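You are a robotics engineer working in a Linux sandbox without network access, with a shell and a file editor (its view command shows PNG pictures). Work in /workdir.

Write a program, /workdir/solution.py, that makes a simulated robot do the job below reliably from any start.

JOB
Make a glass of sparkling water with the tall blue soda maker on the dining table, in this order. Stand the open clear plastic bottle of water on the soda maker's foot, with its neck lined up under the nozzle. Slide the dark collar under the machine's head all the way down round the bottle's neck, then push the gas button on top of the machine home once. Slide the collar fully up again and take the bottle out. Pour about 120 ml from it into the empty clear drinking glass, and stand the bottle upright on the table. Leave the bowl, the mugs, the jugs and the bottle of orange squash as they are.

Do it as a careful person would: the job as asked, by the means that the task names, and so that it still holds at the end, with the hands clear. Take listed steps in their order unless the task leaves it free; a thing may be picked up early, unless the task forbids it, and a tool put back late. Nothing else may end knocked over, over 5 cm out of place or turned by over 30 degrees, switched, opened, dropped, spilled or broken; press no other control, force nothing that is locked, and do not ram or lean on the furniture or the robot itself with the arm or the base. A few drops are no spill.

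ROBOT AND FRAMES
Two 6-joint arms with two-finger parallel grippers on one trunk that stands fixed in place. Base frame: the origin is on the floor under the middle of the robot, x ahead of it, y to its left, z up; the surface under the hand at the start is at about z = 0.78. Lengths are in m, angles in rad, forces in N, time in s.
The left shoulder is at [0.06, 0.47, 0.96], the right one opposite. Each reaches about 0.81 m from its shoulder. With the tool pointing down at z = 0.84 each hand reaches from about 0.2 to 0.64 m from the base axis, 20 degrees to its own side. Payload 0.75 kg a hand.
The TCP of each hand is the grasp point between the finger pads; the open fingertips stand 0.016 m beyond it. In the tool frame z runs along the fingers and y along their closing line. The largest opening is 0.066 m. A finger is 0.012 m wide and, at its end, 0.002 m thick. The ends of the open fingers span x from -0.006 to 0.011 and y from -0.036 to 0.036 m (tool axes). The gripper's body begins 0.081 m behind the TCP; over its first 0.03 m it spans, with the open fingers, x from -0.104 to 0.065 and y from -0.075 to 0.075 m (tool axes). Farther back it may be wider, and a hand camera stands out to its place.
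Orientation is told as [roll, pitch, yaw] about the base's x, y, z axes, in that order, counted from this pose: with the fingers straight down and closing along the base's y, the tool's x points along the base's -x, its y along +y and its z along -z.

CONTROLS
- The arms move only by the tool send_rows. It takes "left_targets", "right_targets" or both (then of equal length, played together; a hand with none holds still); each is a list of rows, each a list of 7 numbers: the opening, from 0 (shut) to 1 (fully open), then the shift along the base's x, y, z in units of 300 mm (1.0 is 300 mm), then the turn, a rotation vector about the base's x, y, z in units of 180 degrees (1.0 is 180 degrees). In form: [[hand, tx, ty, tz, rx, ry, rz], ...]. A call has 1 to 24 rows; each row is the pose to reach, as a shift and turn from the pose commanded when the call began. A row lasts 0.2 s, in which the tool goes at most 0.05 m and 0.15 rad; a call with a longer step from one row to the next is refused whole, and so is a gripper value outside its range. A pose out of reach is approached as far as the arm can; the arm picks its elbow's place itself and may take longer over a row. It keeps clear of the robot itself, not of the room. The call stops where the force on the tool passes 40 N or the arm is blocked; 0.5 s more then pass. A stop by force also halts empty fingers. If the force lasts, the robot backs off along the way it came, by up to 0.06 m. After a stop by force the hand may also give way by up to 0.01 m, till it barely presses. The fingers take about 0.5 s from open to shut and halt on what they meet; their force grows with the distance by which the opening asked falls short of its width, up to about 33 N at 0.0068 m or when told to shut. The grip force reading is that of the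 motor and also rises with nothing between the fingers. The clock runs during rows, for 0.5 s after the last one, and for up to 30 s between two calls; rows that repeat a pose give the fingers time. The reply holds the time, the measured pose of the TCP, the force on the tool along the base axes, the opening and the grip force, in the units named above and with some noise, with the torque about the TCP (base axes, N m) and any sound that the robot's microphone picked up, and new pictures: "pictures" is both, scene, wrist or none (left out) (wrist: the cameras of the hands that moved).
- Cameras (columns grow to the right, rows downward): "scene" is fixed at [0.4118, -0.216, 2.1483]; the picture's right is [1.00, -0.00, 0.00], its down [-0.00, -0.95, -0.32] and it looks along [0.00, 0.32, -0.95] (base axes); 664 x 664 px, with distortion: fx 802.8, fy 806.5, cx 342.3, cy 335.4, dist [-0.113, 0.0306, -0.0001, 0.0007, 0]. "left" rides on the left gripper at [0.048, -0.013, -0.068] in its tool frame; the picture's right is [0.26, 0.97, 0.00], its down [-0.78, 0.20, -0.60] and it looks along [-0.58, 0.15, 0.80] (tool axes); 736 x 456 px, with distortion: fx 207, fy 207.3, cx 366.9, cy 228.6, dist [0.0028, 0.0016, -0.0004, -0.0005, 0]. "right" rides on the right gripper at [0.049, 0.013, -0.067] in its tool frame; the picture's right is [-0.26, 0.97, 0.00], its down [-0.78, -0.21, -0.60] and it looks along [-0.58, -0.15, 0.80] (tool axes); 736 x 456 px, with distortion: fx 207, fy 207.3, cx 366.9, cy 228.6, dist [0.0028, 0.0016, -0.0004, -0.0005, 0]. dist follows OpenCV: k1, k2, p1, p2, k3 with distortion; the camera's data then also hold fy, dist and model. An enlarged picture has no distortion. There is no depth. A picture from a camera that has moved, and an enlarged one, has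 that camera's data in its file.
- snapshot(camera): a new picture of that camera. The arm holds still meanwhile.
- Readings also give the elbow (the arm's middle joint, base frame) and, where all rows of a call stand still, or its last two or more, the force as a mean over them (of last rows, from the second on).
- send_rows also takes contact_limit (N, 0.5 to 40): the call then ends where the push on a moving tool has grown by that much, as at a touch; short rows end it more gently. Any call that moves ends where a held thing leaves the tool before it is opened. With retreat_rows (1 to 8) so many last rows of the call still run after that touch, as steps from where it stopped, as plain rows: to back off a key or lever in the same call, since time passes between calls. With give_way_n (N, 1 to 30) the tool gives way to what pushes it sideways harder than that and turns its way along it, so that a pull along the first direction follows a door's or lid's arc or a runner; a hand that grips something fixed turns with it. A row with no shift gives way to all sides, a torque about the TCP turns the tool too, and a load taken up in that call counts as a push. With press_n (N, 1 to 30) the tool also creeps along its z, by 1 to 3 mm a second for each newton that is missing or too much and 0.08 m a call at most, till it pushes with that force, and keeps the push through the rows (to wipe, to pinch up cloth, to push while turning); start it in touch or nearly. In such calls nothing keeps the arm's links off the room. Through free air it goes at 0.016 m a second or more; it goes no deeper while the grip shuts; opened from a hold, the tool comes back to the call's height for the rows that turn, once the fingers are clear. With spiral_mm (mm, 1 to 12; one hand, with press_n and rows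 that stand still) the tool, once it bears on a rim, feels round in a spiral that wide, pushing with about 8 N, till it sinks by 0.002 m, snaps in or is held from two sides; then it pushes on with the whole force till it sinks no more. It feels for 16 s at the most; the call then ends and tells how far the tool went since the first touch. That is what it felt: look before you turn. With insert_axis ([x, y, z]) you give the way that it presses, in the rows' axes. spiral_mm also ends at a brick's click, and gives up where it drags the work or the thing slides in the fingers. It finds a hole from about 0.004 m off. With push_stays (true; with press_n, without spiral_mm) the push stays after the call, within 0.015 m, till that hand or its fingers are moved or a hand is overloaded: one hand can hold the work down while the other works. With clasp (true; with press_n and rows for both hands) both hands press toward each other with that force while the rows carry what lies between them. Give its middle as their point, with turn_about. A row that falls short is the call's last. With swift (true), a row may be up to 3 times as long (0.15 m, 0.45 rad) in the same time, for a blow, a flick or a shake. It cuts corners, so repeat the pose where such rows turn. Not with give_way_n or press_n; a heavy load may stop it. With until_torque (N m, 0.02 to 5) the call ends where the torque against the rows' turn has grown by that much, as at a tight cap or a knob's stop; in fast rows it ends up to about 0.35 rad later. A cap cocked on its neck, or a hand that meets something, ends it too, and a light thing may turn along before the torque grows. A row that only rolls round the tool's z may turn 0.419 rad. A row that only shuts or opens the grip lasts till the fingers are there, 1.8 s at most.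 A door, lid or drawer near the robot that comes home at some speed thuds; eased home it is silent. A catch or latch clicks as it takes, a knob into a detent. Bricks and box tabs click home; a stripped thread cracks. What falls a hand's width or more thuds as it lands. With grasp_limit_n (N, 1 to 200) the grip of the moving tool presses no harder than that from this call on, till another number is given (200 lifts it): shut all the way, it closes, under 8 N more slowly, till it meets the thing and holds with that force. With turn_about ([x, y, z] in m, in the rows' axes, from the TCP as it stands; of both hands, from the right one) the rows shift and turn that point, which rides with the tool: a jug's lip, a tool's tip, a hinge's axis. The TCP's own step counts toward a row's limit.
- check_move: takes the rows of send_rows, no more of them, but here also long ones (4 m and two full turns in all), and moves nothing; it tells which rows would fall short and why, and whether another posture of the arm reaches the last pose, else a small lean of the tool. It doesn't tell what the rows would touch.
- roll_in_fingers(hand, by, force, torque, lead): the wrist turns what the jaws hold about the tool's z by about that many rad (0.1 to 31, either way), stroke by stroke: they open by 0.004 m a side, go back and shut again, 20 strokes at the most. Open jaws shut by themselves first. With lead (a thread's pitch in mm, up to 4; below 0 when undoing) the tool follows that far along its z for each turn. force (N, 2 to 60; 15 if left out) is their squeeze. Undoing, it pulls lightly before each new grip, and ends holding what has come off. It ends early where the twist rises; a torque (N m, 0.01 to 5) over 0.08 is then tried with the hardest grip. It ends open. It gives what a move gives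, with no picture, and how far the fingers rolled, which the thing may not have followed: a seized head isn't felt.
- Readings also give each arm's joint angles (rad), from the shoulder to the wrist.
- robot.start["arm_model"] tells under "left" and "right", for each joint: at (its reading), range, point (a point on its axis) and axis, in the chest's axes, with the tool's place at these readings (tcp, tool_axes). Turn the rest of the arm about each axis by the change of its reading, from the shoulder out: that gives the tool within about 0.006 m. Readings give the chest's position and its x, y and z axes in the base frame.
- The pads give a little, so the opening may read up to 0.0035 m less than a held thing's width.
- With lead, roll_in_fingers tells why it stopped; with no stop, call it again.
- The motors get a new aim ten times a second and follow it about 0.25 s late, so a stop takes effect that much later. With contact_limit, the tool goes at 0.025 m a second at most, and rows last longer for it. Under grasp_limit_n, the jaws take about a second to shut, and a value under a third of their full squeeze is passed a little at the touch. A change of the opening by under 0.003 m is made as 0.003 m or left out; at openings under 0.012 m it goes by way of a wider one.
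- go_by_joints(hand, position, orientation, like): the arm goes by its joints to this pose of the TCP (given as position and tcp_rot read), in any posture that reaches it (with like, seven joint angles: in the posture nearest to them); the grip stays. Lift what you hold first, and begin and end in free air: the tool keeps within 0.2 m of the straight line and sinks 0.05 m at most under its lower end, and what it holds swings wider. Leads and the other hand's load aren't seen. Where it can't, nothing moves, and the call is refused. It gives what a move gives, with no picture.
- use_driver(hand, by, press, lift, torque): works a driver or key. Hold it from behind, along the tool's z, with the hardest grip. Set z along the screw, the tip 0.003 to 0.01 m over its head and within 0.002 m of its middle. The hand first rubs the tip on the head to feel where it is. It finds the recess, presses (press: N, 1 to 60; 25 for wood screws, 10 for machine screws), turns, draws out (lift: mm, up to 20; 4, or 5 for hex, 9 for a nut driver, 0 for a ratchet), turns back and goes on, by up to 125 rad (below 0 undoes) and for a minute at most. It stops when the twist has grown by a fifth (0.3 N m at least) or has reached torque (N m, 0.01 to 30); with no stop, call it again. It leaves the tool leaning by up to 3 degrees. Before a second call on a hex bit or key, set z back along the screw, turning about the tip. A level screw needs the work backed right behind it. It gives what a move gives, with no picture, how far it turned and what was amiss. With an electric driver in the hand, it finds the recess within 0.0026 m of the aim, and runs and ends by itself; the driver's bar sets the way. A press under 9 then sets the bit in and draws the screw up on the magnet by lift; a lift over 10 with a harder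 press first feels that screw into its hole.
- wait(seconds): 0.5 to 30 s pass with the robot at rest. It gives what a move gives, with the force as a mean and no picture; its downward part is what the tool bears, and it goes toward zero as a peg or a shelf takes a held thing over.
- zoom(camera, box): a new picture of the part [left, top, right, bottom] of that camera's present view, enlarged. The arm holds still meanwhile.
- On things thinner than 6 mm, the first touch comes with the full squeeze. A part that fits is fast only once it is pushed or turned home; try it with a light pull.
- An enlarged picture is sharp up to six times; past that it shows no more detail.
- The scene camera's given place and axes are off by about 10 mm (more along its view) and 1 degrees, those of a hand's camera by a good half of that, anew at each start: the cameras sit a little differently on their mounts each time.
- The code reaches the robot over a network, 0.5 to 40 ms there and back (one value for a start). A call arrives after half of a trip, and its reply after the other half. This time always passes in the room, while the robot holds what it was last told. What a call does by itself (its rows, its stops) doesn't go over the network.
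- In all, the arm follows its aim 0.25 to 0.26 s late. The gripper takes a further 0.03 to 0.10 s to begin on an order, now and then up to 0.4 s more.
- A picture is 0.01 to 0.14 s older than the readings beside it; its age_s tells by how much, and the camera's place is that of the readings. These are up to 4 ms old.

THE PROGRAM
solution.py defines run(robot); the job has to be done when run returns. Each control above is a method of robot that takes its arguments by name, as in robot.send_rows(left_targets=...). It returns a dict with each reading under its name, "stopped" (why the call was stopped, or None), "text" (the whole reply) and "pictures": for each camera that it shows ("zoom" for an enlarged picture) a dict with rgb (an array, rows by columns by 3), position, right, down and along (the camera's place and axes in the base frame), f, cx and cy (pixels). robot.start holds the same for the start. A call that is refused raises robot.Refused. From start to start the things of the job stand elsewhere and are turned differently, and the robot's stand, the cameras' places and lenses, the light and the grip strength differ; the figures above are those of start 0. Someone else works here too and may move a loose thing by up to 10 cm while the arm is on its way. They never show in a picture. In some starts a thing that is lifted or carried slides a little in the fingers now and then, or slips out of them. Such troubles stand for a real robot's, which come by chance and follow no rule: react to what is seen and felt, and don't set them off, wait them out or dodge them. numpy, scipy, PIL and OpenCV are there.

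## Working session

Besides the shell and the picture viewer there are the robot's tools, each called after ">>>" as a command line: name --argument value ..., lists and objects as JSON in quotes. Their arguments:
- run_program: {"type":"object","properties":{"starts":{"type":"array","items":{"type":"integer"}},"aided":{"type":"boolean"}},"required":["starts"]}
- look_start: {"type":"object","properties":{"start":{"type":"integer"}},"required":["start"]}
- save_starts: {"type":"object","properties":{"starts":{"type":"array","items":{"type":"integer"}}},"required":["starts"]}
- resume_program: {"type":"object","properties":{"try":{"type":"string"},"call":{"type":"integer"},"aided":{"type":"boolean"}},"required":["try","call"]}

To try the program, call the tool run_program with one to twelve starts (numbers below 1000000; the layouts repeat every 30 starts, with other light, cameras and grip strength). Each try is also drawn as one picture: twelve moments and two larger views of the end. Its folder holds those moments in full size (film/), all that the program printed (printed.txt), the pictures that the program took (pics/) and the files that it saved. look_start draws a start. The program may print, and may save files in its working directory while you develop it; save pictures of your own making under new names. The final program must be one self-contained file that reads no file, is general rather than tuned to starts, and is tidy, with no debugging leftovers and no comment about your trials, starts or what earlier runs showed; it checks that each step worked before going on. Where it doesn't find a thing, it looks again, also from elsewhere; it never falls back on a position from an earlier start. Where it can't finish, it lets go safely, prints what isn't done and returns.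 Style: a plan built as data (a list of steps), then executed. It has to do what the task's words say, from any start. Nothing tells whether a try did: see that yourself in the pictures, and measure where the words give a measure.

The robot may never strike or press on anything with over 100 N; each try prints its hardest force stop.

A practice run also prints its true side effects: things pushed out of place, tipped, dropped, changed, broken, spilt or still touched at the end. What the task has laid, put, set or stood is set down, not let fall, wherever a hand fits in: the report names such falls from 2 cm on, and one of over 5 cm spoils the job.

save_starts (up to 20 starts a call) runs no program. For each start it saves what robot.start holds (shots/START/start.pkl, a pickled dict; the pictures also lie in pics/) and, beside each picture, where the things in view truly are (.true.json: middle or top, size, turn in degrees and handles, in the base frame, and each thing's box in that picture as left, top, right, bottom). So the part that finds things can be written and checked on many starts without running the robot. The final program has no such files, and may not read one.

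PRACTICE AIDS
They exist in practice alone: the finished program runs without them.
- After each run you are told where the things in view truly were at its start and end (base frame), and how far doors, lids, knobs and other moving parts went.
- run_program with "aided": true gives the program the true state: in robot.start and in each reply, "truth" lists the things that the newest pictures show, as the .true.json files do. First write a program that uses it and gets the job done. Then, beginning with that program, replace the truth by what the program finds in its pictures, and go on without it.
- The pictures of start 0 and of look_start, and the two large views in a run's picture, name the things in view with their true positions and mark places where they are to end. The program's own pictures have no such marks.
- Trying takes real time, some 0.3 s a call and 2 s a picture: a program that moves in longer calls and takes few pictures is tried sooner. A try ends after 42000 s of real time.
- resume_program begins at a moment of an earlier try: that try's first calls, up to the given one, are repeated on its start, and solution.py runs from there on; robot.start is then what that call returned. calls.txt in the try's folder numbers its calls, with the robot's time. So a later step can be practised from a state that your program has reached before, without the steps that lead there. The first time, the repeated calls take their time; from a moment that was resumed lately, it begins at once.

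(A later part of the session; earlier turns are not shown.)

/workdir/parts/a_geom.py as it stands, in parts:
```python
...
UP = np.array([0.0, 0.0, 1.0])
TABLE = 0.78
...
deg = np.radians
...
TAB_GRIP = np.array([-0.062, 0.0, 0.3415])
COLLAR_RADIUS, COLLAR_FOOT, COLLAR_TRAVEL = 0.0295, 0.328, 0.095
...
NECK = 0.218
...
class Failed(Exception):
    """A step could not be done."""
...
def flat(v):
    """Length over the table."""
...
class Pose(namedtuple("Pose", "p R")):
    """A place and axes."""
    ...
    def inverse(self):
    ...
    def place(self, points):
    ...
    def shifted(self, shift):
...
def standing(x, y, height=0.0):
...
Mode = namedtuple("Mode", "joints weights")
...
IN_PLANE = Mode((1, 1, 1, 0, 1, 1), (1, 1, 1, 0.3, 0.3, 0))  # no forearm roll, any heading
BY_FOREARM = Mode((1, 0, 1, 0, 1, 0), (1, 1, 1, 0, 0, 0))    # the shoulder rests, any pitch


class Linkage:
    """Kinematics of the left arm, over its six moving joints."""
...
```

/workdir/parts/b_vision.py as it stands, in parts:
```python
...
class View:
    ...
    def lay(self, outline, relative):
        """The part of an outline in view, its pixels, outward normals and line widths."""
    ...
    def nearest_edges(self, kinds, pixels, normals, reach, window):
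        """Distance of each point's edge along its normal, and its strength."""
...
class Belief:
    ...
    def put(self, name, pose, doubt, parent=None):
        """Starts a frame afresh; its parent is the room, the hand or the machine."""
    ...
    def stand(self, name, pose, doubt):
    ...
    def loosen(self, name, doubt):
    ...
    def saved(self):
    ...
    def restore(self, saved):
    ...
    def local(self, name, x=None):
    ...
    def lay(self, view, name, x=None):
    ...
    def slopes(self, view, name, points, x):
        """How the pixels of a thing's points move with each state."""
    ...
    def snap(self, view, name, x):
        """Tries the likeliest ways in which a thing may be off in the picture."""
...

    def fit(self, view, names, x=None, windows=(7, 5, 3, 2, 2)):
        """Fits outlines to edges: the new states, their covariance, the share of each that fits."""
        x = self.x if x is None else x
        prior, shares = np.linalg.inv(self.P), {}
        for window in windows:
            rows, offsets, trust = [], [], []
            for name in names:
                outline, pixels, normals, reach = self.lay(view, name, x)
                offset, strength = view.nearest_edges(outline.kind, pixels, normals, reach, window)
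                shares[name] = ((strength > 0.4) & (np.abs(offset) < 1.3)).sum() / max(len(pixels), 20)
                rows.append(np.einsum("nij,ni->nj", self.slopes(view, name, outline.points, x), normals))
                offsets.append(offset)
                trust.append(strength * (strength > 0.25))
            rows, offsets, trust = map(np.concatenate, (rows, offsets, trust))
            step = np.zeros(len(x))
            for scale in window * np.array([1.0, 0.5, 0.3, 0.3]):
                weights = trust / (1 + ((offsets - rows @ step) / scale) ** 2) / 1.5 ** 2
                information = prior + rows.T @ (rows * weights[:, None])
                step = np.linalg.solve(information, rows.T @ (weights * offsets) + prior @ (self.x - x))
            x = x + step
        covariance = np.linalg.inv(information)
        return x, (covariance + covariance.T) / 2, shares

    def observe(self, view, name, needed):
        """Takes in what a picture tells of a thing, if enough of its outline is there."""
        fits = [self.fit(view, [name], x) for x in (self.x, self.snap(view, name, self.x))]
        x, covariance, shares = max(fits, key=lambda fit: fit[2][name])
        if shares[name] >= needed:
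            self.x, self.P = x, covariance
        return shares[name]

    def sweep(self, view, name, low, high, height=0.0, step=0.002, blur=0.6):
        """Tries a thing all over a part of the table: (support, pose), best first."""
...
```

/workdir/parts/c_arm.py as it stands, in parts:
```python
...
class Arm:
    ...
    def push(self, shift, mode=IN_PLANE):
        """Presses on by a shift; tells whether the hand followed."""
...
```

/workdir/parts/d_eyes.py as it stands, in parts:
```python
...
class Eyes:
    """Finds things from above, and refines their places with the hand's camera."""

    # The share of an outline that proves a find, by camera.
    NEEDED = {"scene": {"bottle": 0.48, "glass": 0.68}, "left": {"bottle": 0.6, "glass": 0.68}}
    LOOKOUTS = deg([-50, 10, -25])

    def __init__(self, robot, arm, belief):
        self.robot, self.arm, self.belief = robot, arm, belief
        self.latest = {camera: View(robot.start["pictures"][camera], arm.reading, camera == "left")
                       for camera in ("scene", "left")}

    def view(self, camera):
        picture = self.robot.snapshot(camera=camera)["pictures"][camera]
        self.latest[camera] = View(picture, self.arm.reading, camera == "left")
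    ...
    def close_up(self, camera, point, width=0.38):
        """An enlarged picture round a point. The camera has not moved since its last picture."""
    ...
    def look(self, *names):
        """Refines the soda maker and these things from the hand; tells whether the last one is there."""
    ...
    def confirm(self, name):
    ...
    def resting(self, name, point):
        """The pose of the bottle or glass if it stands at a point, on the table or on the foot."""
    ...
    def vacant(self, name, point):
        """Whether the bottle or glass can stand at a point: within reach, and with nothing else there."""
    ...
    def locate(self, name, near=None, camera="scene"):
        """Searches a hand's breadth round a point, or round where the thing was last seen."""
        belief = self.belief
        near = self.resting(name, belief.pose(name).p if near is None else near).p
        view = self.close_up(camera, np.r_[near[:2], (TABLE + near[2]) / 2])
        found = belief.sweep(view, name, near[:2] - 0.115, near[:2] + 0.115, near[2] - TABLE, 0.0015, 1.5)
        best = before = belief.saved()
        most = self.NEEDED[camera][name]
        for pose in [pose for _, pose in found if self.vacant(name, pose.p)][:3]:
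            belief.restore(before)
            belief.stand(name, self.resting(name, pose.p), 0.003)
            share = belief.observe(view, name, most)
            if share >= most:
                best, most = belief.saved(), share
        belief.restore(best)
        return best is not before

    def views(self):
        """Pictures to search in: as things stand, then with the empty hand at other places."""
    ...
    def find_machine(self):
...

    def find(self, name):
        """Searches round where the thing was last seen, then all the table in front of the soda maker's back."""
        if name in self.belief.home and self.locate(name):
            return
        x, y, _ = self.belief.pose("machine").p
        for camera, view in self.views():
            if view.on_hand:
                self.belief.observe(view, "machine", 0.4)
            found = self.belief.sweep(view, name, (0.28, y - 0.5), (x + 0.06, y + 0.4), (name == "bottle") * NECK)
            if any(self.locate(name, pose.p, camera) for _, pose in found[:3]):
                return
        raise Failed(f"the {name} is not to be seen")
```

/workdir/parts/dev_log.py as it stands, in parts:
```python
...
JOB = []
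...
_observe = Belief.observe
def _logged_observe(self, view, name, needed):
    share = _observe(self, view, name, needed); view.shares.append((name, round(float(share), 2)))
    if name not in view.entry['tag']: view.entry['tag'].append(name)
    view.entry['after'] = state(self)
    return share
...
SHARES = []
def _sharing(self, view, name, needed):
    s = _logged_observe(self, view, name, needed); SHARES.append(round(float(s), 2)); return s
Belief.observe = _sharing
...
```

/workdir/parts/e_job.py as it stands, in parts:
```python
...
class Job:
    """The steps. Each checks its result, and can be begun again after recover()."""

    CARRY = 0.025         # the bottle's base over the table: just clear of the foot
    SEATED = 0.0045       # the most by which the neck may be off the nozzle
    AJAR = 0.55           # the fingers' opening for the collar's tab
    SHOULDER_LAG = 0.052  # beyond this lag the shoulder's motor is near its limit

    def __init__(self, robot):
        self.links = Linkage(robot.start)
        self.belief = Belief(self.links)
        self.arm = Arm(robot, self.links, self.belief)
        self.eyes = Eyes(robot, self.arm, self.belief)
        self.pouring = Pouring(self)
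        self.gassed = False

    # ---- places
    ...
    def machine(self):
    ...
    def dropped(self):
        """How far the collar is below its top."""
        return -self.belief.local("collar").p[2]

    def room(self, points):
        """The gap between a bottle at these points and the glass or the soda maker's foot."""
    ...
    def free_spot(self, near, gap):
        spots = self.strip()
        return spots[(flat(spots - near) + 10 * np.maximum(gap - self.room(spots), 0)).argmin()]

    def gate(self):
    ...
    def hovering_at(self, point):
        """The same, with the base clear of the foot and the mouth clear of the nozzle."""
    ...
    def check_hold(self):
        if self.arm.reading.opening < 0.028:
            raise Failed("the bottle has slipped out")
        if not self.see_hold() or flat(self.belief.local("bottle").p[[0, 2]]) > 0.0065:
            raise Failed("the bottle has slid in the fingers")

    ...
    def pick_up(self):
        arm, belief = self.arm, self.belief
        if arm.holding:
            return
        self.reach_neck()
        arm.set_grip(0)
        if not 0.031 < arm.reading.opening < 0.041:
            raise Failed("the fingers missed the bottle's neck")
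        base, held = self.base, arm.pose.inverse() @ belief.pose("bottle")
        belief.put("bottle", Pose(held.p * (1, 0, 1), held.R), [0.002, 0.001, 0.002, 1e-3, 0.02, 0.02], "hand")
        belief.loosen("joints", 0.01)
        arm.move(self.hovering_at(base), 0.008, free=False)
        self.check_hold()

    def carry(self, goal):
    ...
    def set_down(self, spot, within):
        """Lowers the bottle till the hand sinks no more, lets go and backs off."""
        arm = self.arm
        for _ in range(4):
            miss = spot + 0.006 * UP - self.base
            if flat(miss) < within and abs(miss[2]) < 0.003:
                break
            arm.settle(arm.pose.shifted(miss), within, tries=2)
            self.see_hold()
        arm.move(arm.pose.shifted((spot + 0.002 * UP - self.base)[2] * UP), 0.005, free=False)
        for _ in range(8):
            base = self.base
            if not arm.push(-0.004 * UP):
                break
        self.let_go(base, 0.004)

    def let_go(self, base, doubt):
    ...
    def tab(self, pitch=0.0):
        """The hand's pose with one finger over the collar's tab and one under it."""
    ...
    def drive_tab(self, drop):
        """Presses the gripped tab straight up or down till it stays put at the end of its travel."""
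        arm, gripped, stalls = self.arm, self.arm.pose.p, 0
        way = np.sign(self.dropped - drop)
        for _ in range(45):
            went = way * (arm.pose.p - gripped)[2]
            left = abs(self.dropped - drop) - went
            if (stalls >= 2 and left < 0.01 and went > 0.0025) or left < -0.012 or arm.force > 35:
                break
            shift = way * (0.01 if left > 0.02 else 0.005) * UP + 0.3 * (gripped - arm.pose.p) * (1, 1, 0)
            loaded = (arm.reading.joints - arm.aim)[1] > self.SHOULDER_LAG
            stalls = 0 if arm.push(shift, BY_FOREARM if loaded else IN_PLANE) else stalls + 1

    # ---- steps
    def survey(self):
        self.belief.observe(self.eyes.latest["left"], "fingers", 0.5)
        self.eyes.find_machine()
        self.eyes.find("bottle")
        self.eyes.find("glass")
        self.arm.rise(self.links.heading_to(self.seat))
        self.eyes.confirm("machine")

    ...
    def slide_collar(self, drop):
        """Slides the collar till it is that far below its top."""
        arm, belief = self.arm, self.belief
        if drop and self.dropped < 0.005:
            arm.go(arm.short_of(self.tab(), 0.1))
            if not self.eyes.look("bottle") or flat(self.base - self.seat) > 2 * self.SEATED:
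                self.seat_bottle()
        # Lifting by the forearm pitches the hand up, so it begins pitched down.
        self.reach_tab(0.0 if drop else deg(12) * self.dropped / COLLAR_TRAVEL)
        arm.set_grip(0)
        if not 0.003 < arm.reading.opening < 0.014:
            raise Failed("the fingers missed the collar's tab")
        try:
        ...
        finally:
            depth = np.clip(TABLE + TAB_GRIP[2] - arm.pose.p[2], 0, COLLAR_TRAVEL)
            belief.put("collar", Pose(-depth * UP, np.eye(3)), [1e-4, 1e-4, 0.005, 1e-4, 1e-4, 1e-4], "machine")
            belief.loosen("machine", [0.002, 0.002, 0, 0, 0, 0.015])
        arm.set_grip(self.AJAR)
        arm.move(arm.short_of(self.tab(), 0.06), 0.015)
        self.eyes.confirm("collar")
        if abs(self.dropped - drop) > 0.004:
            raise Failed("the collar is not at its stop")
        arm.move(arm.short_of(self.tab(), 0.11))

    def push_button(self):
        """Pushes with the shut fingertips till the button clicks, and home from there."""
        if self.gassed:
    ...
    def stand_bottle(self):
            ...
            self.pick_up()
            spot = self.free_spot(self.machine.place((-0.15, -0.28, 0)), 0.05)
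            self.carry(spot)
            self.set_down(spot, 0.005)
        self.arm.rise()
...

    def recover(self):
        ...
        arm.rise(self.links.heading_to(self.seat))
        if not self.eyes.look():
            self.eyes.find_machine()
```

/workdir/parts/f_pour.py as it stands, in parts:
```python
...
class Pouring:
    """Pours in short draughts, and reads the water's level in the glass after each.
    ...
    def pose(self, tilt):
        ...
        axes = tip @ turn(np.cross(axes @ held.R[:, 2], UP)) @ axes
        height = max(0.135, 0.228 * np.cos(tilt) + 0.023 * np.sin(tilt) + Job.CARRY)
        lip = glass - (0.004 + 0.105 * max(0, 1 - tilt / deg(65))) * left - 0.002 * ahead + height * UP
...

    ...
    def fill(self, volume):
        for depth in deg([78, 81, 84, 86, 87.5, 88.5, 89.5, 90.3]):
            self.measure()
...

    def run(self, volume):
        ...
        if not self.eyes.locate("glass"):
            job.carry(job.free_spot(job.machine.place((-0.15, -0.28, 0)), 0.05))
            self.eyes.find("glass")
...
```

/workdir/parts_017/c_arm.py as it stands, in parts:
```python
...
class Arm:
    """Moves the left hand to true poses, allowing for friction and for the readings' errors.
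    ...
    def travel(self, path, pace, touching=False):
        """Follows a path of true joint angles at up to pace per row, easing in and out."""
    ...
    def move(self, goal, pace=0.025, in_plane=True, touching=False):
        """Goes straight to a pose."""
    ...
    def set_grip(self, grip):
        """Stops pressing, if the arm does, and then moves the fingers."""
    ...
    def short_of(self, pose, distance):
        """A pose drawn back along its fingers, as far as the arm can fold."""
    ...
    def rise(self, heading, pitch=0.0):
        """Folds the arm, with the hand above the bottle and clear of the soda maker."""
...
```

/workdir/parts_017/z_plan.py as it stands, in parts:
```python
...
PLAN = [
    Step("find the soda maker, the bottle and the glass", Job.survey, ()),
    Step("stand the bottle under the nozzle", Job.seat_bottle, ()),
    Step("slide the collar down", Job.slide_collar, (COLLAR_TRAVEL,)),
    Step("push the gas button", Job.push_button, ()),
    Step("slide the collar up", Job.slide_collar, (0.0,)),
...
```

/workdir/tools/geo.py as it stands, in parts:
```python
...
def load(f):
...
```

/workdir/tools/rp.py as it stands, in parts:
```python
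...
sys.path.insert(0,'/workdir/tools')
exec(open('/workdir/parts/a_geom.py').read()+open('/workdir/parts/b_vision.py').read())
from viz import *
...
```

View /workdir/view/a.png

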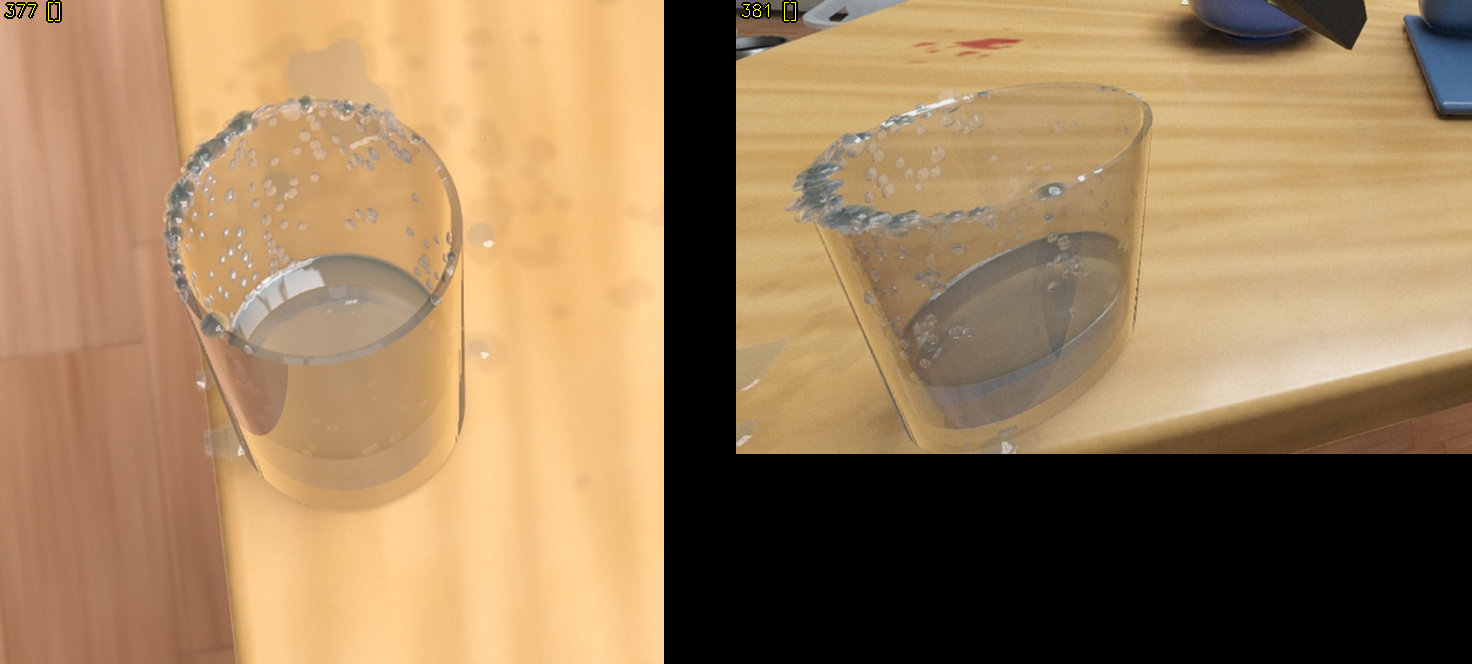

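```bash
cd /workdir; python3 - <<'E'
import re
def sub(f,a,b):
    s=open(f).read(); assert s.count(a)==1,(f,a,s.count(a)); open(f,'w').write(s.replace(a,b))
# modes
sub('parts/a_geom.py','''BY_FOREARM = Mode((1, 0, 1, 0, 1, 0), (1, 1, 1, 0, 0, 0))    # the shoulder rests, any pitch
''','''BY_FOREARM = Mode((1, 0, 1, 0, 1, 0), (1, 1, 1, 0, 0, 0))    # the shoulder rests, any pitch
BY_SHOULDER = Mode((0, 1, 0, 0, 1, 1), (0, 0, 1, 0.3, 0.3, 0))  # the elbow rests, any reach
BY_ELBOW = Mode((0, 0, 1, 0, 1, 1), (0, 0, 1, 0.3, 0.3, 0))     # the shoulder rests, any reach
''')
f='parts/e_job.py'
sub(f,'> 0.0065:\n            raise Failed("the bottle has slid','> 0.0045:\n            raise Failed("the bottle has slid')
sub(f,'''        return spots[(flat(spots - near) + 10 * np.maximum(gap - self.room(spots), 0)).argmin()]
''','''        cramped = np.maximum(0.4 - flat(spots - self.links.shoulder), 0)
        return spots[(flat(spots - near) + 2 * cramped + 10 * np.maximum(gap - self.room(spots), 0)).argmin()]
''')
sub(f,'''        arm.move(self.hovering_at(base), 0.008, free=False)
        self.check_hold()
''','''        self.draw_in()
        arm.move(self.hovering_at(self.base), 0.008, free=False)
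        self.check_hold()

    def draw_in(self):
        """Stretched out, the arm cannot lift the bottle and draw it back at once, so its joints take turns."""
        arm = self.arm
        for _ in range(8):
            if flat(arm.pose.p - self.links.shoulder) < 0.675 or self.room(arm.short_of(arm.pose, 0.02).p) < 0.005:
                break
            for mode, height in ((BY_SHOULDER, 0.045), (BY_ELBOW, 0.014)):
                arm.strained = True
                arm.move(arm.pose.shifted((TABLE + height - self.base[2]) * UP), 0.008, mode, free=False)
            self.check_hold()
''')
sub(f,"        base, held = self.base, arm.pose.inverse() @ belief.pose(\"bottle\")\n","        held = arm.pose.inverse() @ belief.pose(\"bottle\")\n")
sub(f,'''        for _ in range(8):
            base = self.base
            if not arm.push(-0.004 * UP):
                break
        self.let_go(base, 0.004)
''','''        base, stalls = self.base, 0
        for _ in range(16):
            base, stalls = (self.base, 0) if arm.push(-0.004 * UP) else (base, stalls + 1)
            if stalls >= (2 if (base - spot)[2] < 0.005 else 4):
                break
        self.let_go(base, 0.004)
''')
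sub(f,'''        """Presses the gripped tab straight up or down till it stays put at the end of its travel."""
        arm, gripped, stalls = self.arm, self.arm.pose.p, 0
        way = np.sign(self.dropped - drop)
        for _ in range(45):
            went = way * (arm.pose.p - gripped)[2]
            left = abs(self.dropped - drop) - went
            if (stalls >= 2 and left < 0.01 and went > 0.0025) or left < -0.012 or arm.force > 35:
                break
''','''        """Presses the gripped tab straight up or down till it stays put at the end of its travel.

        A lift beyond the stop would tip the soda maker, so the way up ends sooner.
        """
        arm, gripped, stalls = self.arm, self.arm.pose.p, 0
        way, patience, overrun = (-1, 2, 0.012) if drop else (1, 1, 0.002)
        for _ in range(45):
            went = way * (arm.pose.p - gripped)[2]
            left = way * (TABLE + TAB_GRIP[2] - drop - arm.pose.p[2])
            if (stalls >= patience and left < 0.008 and went > 0.0025) or left < -overrun or arm.force > 35:
                break
''')
sub(f,'''            depth = np.clip(TABLE + TAB_GRIP[2] - arm.pose.p[2], 0, COLLAR_TRAVEL)
            belief.put("collar", Pose(-depth * UP, np.eye(3)), [1e-4, 1e-4, 0.005, 1e-4, 1e-4, 1e-4], "machine")
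            belief.loosen("machine", [0.002, 0.002, 0, 0, 0, 0.015])
        arm.set_grip(self.AJAR)
        arm.move(arm.short_of(self.tab(), 0.06), 0.015)
        self.eyes.confirm("collar")
        if abs(self.dropped - drop) > 0.004:
            raise Failed("the collar is not at its stop")
        arm.move(arm.short_of(self.tab(), 0.11))
''','''            depth = np.clip(TABLE + TAB_GRIP[2] - arm.pose.p[2], 0, COLLAR_TRAVEL)
            belief.put("collar", Pose(-depth * UP, np.eye(3)), [1e-4, 1e-4, 0.005, 1e-4, 1e-4, 1e-4], "machine")
            belief.loosen("machine", [0.004, 0.004, 0, 0, 0, 0.03])
            belief.loosen("joints", 0.01)
        arm.set_grip(self.AJAR)
        arm.move(arm.short_of(self.tab(), 0.06), 0.015)
        self.eyes.recheck_machine()
        self.eyes.confirm("collar")
        if abs(self.dropped - drop) > 0.004:
            raise Failed("the collar is not at its stop")
        arm.move(arm.short_of(self.tab(), 0.11))
''')
sub(f,'''        return -self.belief.local("collar").p[2]
''','''        return np.clip(-self.belief.local("collar").p[2], 0, COLLAR_TRAVEL)
''')
sub(f,'''        self.eyes.find_machine()
        self.eyes.find("bottle")
''','''        self.eyes.find_machine()
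        self.arm.rise(self.eyes.LOOKOUTS[0])
        self.eyes.find("bottle")
''')
sub(f,'''            spot = self.free_spot(self.machine.place((-0.15, -0.28, 0)), 0.05)
''','''            spot = self.free_spot(self.machine.place(self.ASIDE), 0.05)
''')
sub(f,'''    SHOULDER_LAG = 0.052  # beyond this lag the shoulder's motor is near its limit
''','''    SHOULDER_LAG = 0.052  # beyond this lag the shoulder's motor is near its limit
    ASIDE = (-0.17, -0.12, 0)  # where the bottle ends, from the nozzle, if there is room
''')
sub(f,'''        if not self.eyes.look():
            self.eyes.find_machine()
''','''        self.belief.loosen("machine", [0.008, 0.008, 0, 0, 0, 0.04])
        self.eyes.recheck_machine()
        self.eyes.look()
''')
sub('parts/f_pour.py','job.machine.place((-0.15, -0.28, 0))','job.machine.place(job.ASIDE)')
f='parts/d_eyes.py'
sub(f,'''    NEEDED = {"scene": {"bottle": 0.48, "glass": 0.68}, "left": {"bottle": 0.6, "glass": 0.68}}
    LOOKOUTS = deg([-50, 10, -25])
''','''    NEEDED = {"scene": 0.52, "left": 0.62}
    LOOKOUTS = deg([30, -55, -15])
''')
sub(f,'''        most = self.NEEDED[camera][name]
        for pose in [pose for _, pose in found if self.vacant(name, pose.p)][:3]:
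            belief.restore(before)
            belief.stand(name, self.resting(name, pose.p), 0.003)
            share = belief.observe(view, name, most)
            if share >= most:
                best, most = belief.saved(), share
        belief.restore(best)
        return best is not before
''','''        most = self.NEEDED[camera]
        for pose in [pose for _, pose in found if self.vacant(name, pose.p)][:3]:
            belief.restore(before)
            belief.stand(name, self.resting(name, pose.p), 0.003)
            share = belief.observe(view, name, most, fewest=120)
            if share >= most:
                belief.loosen(name, [0.003, 0.003, 0, 0, 0, 0])
                best, most = belief.saved(), share
        belief.restore(best)
        return best is not before
''')
sub(f,'''    def find(self, name):
        """Searches round where the thing was last seen, then all the table in front of the soda maker's back."""
        if name in self.belief.home and self.locate(name):
            return
        x, y, _ = self.belief.pose("machine").p
        for camera, view in self.views():
            if view.on_hand:
                self.belief.observe(view, "machine", 0.4)
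            found = self.belief.sweep(view, name, (0.28, y - 0.5), (x + 0.06, y + 0.4), (name == "bottle") * NECK)
            if any(self.locate(name, pose.p, camera) for _, pose in found[:3]):
                return
        raise Failed(f"the {name} is not to be seen")
''','''    def recheck_machine(self):
        view = self.close_up("scene", self.belief.pose("machine").place((0.04, 0, 0.25)), 0.5)
        if self.belief.observe(view, "machine", 0.5) < 0.5:
            self.find_machine()

    def find(self, name):
        """Searches round where the thing was last seen, then all the table in front of and beside the soda maker."""
        if name in self.belief.home and self.locate(name):
            return
        tiles = [(x, y, 0) for x in (-0.17, 0.03) for y in (-0.2, 0, -0.4, 0.2, 0.4)]
        for camera, view in self.views():
            if view.on_hand:
                self.belief.observe(view, "machine", 0.4)
            if any(self.locate(name, tile, camera) for tile in self.belief.pose("machine").p + tiles):
                return
        raise Failed(f"the {name} is not to be seen")
''')
f='parts/b_vision.py'
sub(f,'''    def fit(self, view, names, x=None, windows=(7, 5, 3, 2, 2)):
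        """Fits outlines to edges: the new states, their covariance, the share of each that fits."""
        x = self.x if x is None else x
        prior, shares = np.linalg.inv(self.P), {}
        for window in windows:
            rows, offsets, trust = [], [], []
            for name in names:
                outline, pixels, normals, reach = self.lay(view, name, x)
                offset, strength = view.nearest_edges(outline.kind, pixels, normals, reach, window)
                shares[name] = ((strength > 0.4) & (np.abs(offset) < 1.3)).sum() / max(len(pixels), 20)
                rows.append(np.einsum("nij,ni->nj", self.slopes(view, name, outline.points, x), normals))
                offsets.append(offset)
                trust.append(strength * (strength > 0.25))
            rows, offsets, trust = map(np.concatenate, (rows, offsets, trust))
            step = np.zeros(len(x))
''','''    def fit(self, view, name, x):
        """Fits an outline to edges: the new states, their covariance, and which of its points fit."""
        prior = np.linalg.inv(self.P)
        for window in (7, 5, 3, 2, 2):
            outline, pixels, normals, reach = self.lay(view, name, x)
            offsets, strength = view.nearest_edges(outline.kind, pixels, normals, reach, window)
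            rows = np.einsum("nij,ni->nj", self.slopes(view, name, outline.points, x), normals)
            step, trust = np.zeros(len(x)), strength * (strength > 0.25)
''')
sub(f,'''        return x, (covariance + covariance.T) / 2, shares

    def observe(self, view, name, needed):
        """Takes in what a picture tells of a thing, if enough of its outline is there."""
        fits = [self.fit(view, [name], x) for x in (self.x, self.snap(view, name, self.x))]
        x, covariance, shares = max(fits, key=lambda fit: fit[2][name])
        if shares[name] >= needed:
            self.x, self.P = x, covariance
        return shares[name]
''','''        return x, (covariance + covariance.T) / 2, (strength > 0.4) & (np.abs(offsets) < 1.3)

    def observe(self, view, name, needed, fewest=20):
        """Takes in what a picture tells of a thing, if the needed share of its outline is there."""
        fits = [self.fit(view, name, x) for x in (self.x, self.snap(view, name, self.x))]
        shares = [fitting.sum() / max(len(fitting), fewest) for _, _, fitting in fits]
        if max(shares) >= needed:
            self.x, self.P, _ = fits[np.argmax(shares)]
        return max(shares)
''')
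f='parts/dev_log.py'
s=open(f).read()
s=s.replace("def _logged_observe(self, view, name, needed):\n    share = _observe(self, view, name, needed)","def _logged_observe(self, view, name, needed, **k):\n    share = _observe(self, view, name, needed, **k)").replace("def _sharing(self, view, name, needed):\n    s = _logged_observe(self, view, name, needed)","def _sharing(self, view, name, needed, **k):\n    s = _logged_observe(self, view, name, needed, **k)")
open(f,'w').write(s)
E
cat tools/mock.py; python3 - <<'E'
import json,numpy as np
for s in range(30):
    T={t['name']:t for t in json.load(open(f'/workdir/shots/{s}/pics/000_scene.true.json'))['things']}
    c=json.load(open(f'/workdir/shots/{s}/pics/000_scene.json'))
    m=np.array(T["soda maker's seat"]['top']); 
    g=np.array(T['juice glass']['centre']) if 'juice glass' in T else None; b=np.array(T['soda bottle']['centre']) if 'soda bottle' in T else None
    sh=np.array([.06,.47,0])
    f=lambda p: None if p is None else (np.round((p-m)[:2],2).tolist(), round(float(np.hypot(*(p-sh)[:2])),2))
    print(s,m[:2],'b',f(b),'g',f(g),'cam',np.round(c['position'],2))
E
```

```text
"kinematic smoke test of solution.py: no physics, vision stubbed by the truth"
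import sys,pickle,json,os
os.chdir('/tmp')
src=open('/workdir/solution.py').read()
G={'__name__':'solution'}; exec(compile(src.replace("print('\\n' * 1500)","pass"),'solution.py','exec'),G); globals().update({k:v for k,v in G.items() if not k.startswith('__')})
class Robot:
    class Refused(Exception): pass
    def __init__(s,n,script=None):
        s.start=pickle.load(open(f'/workdir/shots/{n}/start.pkl','rb')); s.T={t['name']:t for t in json.load(open(f'/workdir/shots/{n}/pics/000_scene.true.json'))['things']}
        s.K=Linkage(s.start); s.q=s.K.joints(s.start); s.rest=s.K.forward(s.q)[0].inverse()@tool_reading(s.start); s.cmd=s.K.forward(s.q)[0]; s.t=0; s.op=.066; s.n=0; s.floor=None; s.script=script or {}; s.worst=9
        s.seat=np.array(s.T["soda maker's seat"]['top'])
    def reply(s,text='',stopped=None):
        s.n+=1; t=s.K.forward(s.q)[0]@s.rest; q=np.array(s.start['left_joint angles']); q[s.K.moving]=s.q
        return dict(left_position=t.p.tolist(),left_tcp_rot=Rotation.from_matrix(t.R@FINGERS_DOWN).as_euler('xyz').tolist(),**{'left_joint angles':q.tolist()},left_opening=s.op,left_ft_force=[0,0,0],clock=s.t,text=text,stopped=stopped,pictures={})
    def send_rows(s,left_targets):
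        assert 1<=len(left_targets)<=24; o=s.cmd; last=np.zeros(6); text=''
        for r in left_targets:
            tw=np.r_[np.array(r[1:4])*.3,np.array(r[4:])*np.pi]; assert np.linalg.norm(tw[:3]-last[:3])<.05 and np.linalg.norm(turn_between(turn(last[3:]),turn(tw[3:])))<.15,(tw,last); last=tw
            s.cmd=o.nudged(tw); c=s.cmd; fl=TABLE+NECK+.015*(flat(c.p-s.seat)<.06); c=c.shifted(UP*max(0,fl-c.p[2])) if s.op==.0342 and c.R[2,0]<-.99 else c; c=Pose(np.r_[c.p[:2],np.clip(c.p[2],TABLE+.2465,TABLE+.3415)],c.R) if s.op==.006 else c; s.q,miss=s.K.solve(c,s.q); s.t+=.2; assert miss<.01,miss
            s.worst=min(s.worst,np.abs(s.q[:,None]-s.K.limits).min())
        p=s.cmd.p; s.t+=.5
        if r[0]>0: s.op=.066*r[0]
        elif s.op>.035: s.op=.0342 if abs(s.cmd.R[2,0])>.8 and p[2]<1.05 else .006 if p[2]<1.14 else 0
        if p[2]>1.2 and flat(p-s.seat)<.04 and s.cmd.place(FINGERTIP)[2]<1.236: text='heard: click'
        if s.script.get('slip')==s.n: s.op=0; return s.reply(stopped='the held thing left')
        if s.script.get('halt')==s.n: return s.reply(stopped='force')
        return s.reply(text)
    def go_by_joints(s,hand,position,orientation,like):
        g=Pose(np.array(position),Rotation.from_euler('xyz',orientation).as_matrix()@FINGERS_DOWN)@s.rest.inverse(); s.q,miss=s.K.solve(g,np.array(like)[s.K.moving]); assert miss<.002; s.cmd=g; s.t+=3; return s.reply()
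    def wait(s,seconds): s.t+=seconds; return s.reply()
    def snapshot(s,camera):
        p=dict(s.start['pictures'][camera])
        if camera=='left':
            c=s.K.forward(s.q)[0]@s.rest@tool_reading(s.start).inverse()@Pose(np.array(p['position']),np.array([p['right'],p['down'],p['along']]).T); p.update(position=c.p,right=c.R[:,0],down=c.R[:,1],along=c.R[:,2])
        return dict(s.reply(),pictures={camera:p})
    def zoom(s,camera,box):
        h,w=s.start['pictures'][camera]['rgb'].shape[:2]; assert 0<=box[0]<box[2]<=w and 0<=box[1]<box[3]<=h,box
        return dict(s.reply(),pictures={'zoom':s.snapshot(camera)['pictures'][camera]})
def test(n,script=None):
    r=Robot(n,script)
    def sweep(self,view,name,low,high,height=0,*a):
        if name in self.home and self.parent[name] is None: return [(1,self.pose(name))]
        return [(1,standing(*(r.seat if name=='machine' else r.T[{'bottle':'soda bottle','glass':'juice glass'}[name]]['centre'])[:2],height))]
    Belief.sweep=sweep; Belief.fit=lambda self,view,names,x=None,**k:(self.x,self.P,{n:.9 for n in names}); Belief.snap=lambda self,v,n,x:x
    if 'water_level' in G:
        lv=[0.]
        def level(belief,view):
            t=np.degrees(np.arccos(belief.pose('bottle',view.reading).R[2,2])); lv[0]=max(lv[0],.004+(t-83)*.006); return max(lv[0],.004),.9*(lv[0]>.006)
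        G['water_level']=level
    G['run'](r); print('== start',n,'t',round(r.t),'calls',r.n,'limit margin',round(r.worst,2))
if __name__=='__main__':
    for n in sys.argv[1].split(','): test(int(n),eval(sys.argv[2]) if len(sys.argv)>2 else None)
0 [0.59 0.2 ] b ([-0.23, -0.21], 0.57) g ([-0.07, 0.25], 0.46) cam [ 0.41 -0.22  2.15]
1 [0.59 0.2 ] b ([-0.24, -0.18], 0.54) g ([-0.15, 0.14], 0.4) cam [ 0.4  -0.11  2.09]
2 [0.59 0.2 ] b ([-0.24, -0.16], 0.52) g ([-0.25, 0.14], 0.31) cam [0.28 0.08 2.09]
3 [0.59 0.2 ] b ([-0.19, -0.2], 0.58) g ([-0.21, 0.15], 0.34) cam [ 0.54 -0.11  2.08]
4 [0.59 0.2 ] b ([-0.19, -0.08], 0.49) g ([-0.1, 0.19], 0.44) cam [ 0.31 -0.02  2.13]
5 [0.59 0.2 ] b ([-0.18, -0.11], 0.52) g ([-0.23, 0.1], 0.34) cam [0.3  0.07 2.08]
6 [0.59 0.2 ] b ([-0.06, -0.3], 0.73) g ([-0.2, 0.04], 0.41) cam [ 0.44 -0.08  2.08]
7 [0.59 0.2 ] b ([-0.2, -0.3], 0.66) g ([-0.25, 0.26], 0.28) cam [ 0.39 -0.22  2.15]
8 [0.59 0.2 ] b ([-0.12, -0.18], 0.61) g ([-0.25, 0.26], 0.28) cam [ 0.6  -0.11  2.16]
9 [0.59 0.2 ] b ([-0.12, -0.29], 0.69) g ([-0.2, 0.19], 0.34) cam [ 0.33 -0.14  2.11]
10 [0.59 0.2 ] b ([-0.09, -0.32], 0.73) g ([-0.15, 0.21], 0.39) cam [ 0.34 -0.07  2.13]
11 [0.59 0.2 ] b ([-0.13, -0.22], 0.64) g ([-0.17, 0.21], 0.37) cam [ 0.42 -0.09  2.13]
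12 [0.59 0.25] b ([-0.06, -0.16], 0.6) g ([-0.18, 0.15], 0.36) cam [ 0.49 -0.09  2.13]
13 [0.59 0.2 ] b ([-0.19, -0.12], 0.52) g ([-0.24, 0.24], 0.29) cam [0.34 0.04 2.16]
14 [0.59 0.2 ] b ([-0.21, -0.2], 0.57) g ([-0.25, 0.06], 0.35) cam [ 0.31 -0.03  2.08]
15 [0.59 0.25] b ([-0.24, -0.2], 0.51) g ([-0.26, 0.1], 0.29) cam [0.09 0.12 2.06]
16 [0.59 0.3 ] b ([-0.16, -0.34], 0.64) g ([-0.18, 0.02], 0.38) cam [ 0.63 -0.23  2.07]
17 [0.59 0.3 ] b ([-0.21, -0.26], 0.53) g ([-0.16, 0.04], 0.39) cam [ 0.21 -0.03  2.12]
18 [0.59 0.2 ] b ([-0.14, -0.26], 0.66) g ([-0.21, 0.18], 0.33) cam [ 0.38 -0.22  2.09]
19 [0.59 0.2 ] b ([-0.22, -0.3], 0.65) g ([-0.06, 0.23], 0.47) cam [ 0.36 -0.15  2.15]
20 [0.59 0.2 ] b ([-0.25, -0.1], 0.46) g ([-0.1, 0.2], 0.44) cam [0.24 0.06 2.13]
21 [0.59 0.2 ] b ([-0.05, -0.16], 0.64) g ([-0.06, 0.16], 0.48) cam [ 0.3  -0.29  2.05]
22 [0.59 0.2 ] b ([-0.06, -0.21], 0.67) g ([-0.15, 0.13], 0.4) cam [ 0.47 -0.08  2.08]
23 [0.59 0.25] b ([-0.24, -0.18], 0.5) g ([-0.14, 0.16], 0.39) cam [0.23 0.06 2.13]
24 [0.59 0.2 ] b ([-0.18, -0.17], 0.56) g ([-0.07, 0.2], 0.46) cam [ 0.61 -0.16  2.1 ]
25 [0.59 0.2 ] b ([-0.2, -0.13], 0.52) g ([-0.11, 0.13], 0.45) cam [ 0.3  -0.02  2.08]
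26 [0.59 0.2 ] b ([-0.11, -0.3], 0.71) g ([-0.11, 0.12], 0.44) cam [ 0.34 -0.04  2.08]
27 [0.59 0.2 ] b ([-0.24, -0.12], 0.49) g ([-0.14, 0.24], 0.39) cam [0.22 0.05 2.15]
28 [0.59 0.2 ] b ([-0.07, -0.17], 0.63) g ([-0.14, 0.15], 0.4) cam [ 0.56 -0.12  2.08]
29 [0.59 0.2 ] b ([-0.16, -0.09], 0.51) g ([-0.05, 0.19], 0.49) cam [ 0.25 -0.16  2.11]
```

```bash
cd /workdir; python3 - <<'E'
def sub(f,a,b):
    s=open(f).read(); assert s.count(a)==1,(f,a,s.count(a)); open(f,'w').write(s.replace(a,b))
sub('parts/d_eyes.py','for x in (-0.17, 0.03) for y in (-0.2, 0, -0.4, 0.2, 0.4)','for x in (-0.155, 0.045) for y in (0, -0.2, 0.2, -0.4, 0.4)')
sub('parts/f_pour.py','0.023 * np.sin(tilt)','0.043 * np.sin(tilt)')
sub('tools/mock.py','Belief.fit=lambda self,view,names,x=None,**k:(self.x,self.P,{n:.9 for n in names})','Belief.fit=lambda self,view,name,x:(self.x,self.P,np.ones(200))')
sub('tools/mock.py',"return [(1,standing(*(r.seat if name=='machine' else r.T[{'bottle':'soda bottle','glass':'juice glass'}[name]]['centre'])[:2],height))]","p=np.array(r.seat if name=='machine' else r.T[{'bottle':'soda bottle','glass':'juice glass'}[name]]['centre'])[:2]\n        return [(1,standing(*p,height))] if np.all((p>low)&(p<high)) else []")
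E
cat > parts/dev_pour.py <<'E'
PLAN[:] = [PLAN[0], PLAN[6], PLAN[7]]
def _glass_zoom(self): self.eyes.close_up('left', self.belief.pose('glass').place(.055 * UP), .15)
def _measure(self):
    self.job.check_hold(); _glass_zoom(self); return 0.
Pouring.measure = _measure
_wait = Arm.wait
def _w(self, seconds):
    if seconds == 2 and JOB[0].pouring.depth > deg(85):
        e = JOB[0].eyes; e.view('left'); e.close_up('scene', self.belief.pose('glass').place(.1 * UP), .2)
    _wait(self, seconds)
Arm.wait = _w
_tip = Pouring.tip_to
def _t(self, tilt, pace=0.015):
    _tip(self, tilt, pace)
    if abs(tilt - deg(48)) < 1e-6:
        self.eyes.view('left'); _glass_zoom(self); self.eyes.close_up('scene', self.belief.pose('glass').place((0, -.07, .08)), .38)
Pouring.tip_to = _t
E
sed -i 's/deg(\[78, 81, 84, 86, 87.5, 88.5, 89.5, 90.3\])/deg([81, 84, 86, 87.5, 89, 90.3, 91.3])/' parts/f_pour.py
./build.sh; python3 tools/mock.py 0,2,6,21 | grep -v "^[0-9]\|^   [0-9t]"; ./build.sh dev_log.py dev_after.py dev_pour.py;  python3 tools/mock.py 6 | grep -v "^[0-9]\|^   [0-9t]"
```

```text
Done: find the soda maker, the bottle and the glass.
Trying to stand the bottle under the nozzle: the bottle's neck is not under the nozzle.
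Done: stand the bottle under the nozzle.
Done: slide the collar down.
Done: push the gas button.
Done: slide the collar up.
Done: take the bottle out.
Done: pour 120 ml into the glass.
Done: stand the bottle on the table.
== start 0 t 418 calls 404 limit margin 0.18
Done: find the soda maker, the bottle and the glass.
Done: stand the bottle under the nozzle.
Done: slide the collar down.
Done: push the gas button.
Done: slide the collar up.
Done: take the bottle out.
Done: pour 120 ml into the glass.
Done: stand the bottle on the table.
== start 2 t 361 calls 345 limit margin 0.17
Done: find the soda maker, the bottle and the glass.
Trying to stand the bottle under the nozzle: the bottle's neck is not under the nozzle.
Done: stand the bottle under the nozzle.
Done: slide the collar down.
Done: push the gas button.
Done: slide the collar up.
Done: take the bottle out.
Done: pour 120 ml into the glass.
Done: stand the bottle on the table.
== start 6 t 422 calls 390 limit margin 0.18
Done: find the soda maker, the bottle and the glass.
Done: stand the bottle under the nozzle.
Done: slide the collar down.
Done: push the gas button.
Done: slide the collar up.
Done: take the bottle out.
Done: pour 120 ml into the glass.
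Done: stand the bottle on the table.
== start 21 t 367 calls 350 limit margin 0.18
Done: find the soda maker, the bottle and the glass.
Done: pour 120 ml into the glass.
Done: stand the bottle on the table.
== start 6 t 184 calls 187 limit margin 0.36
```

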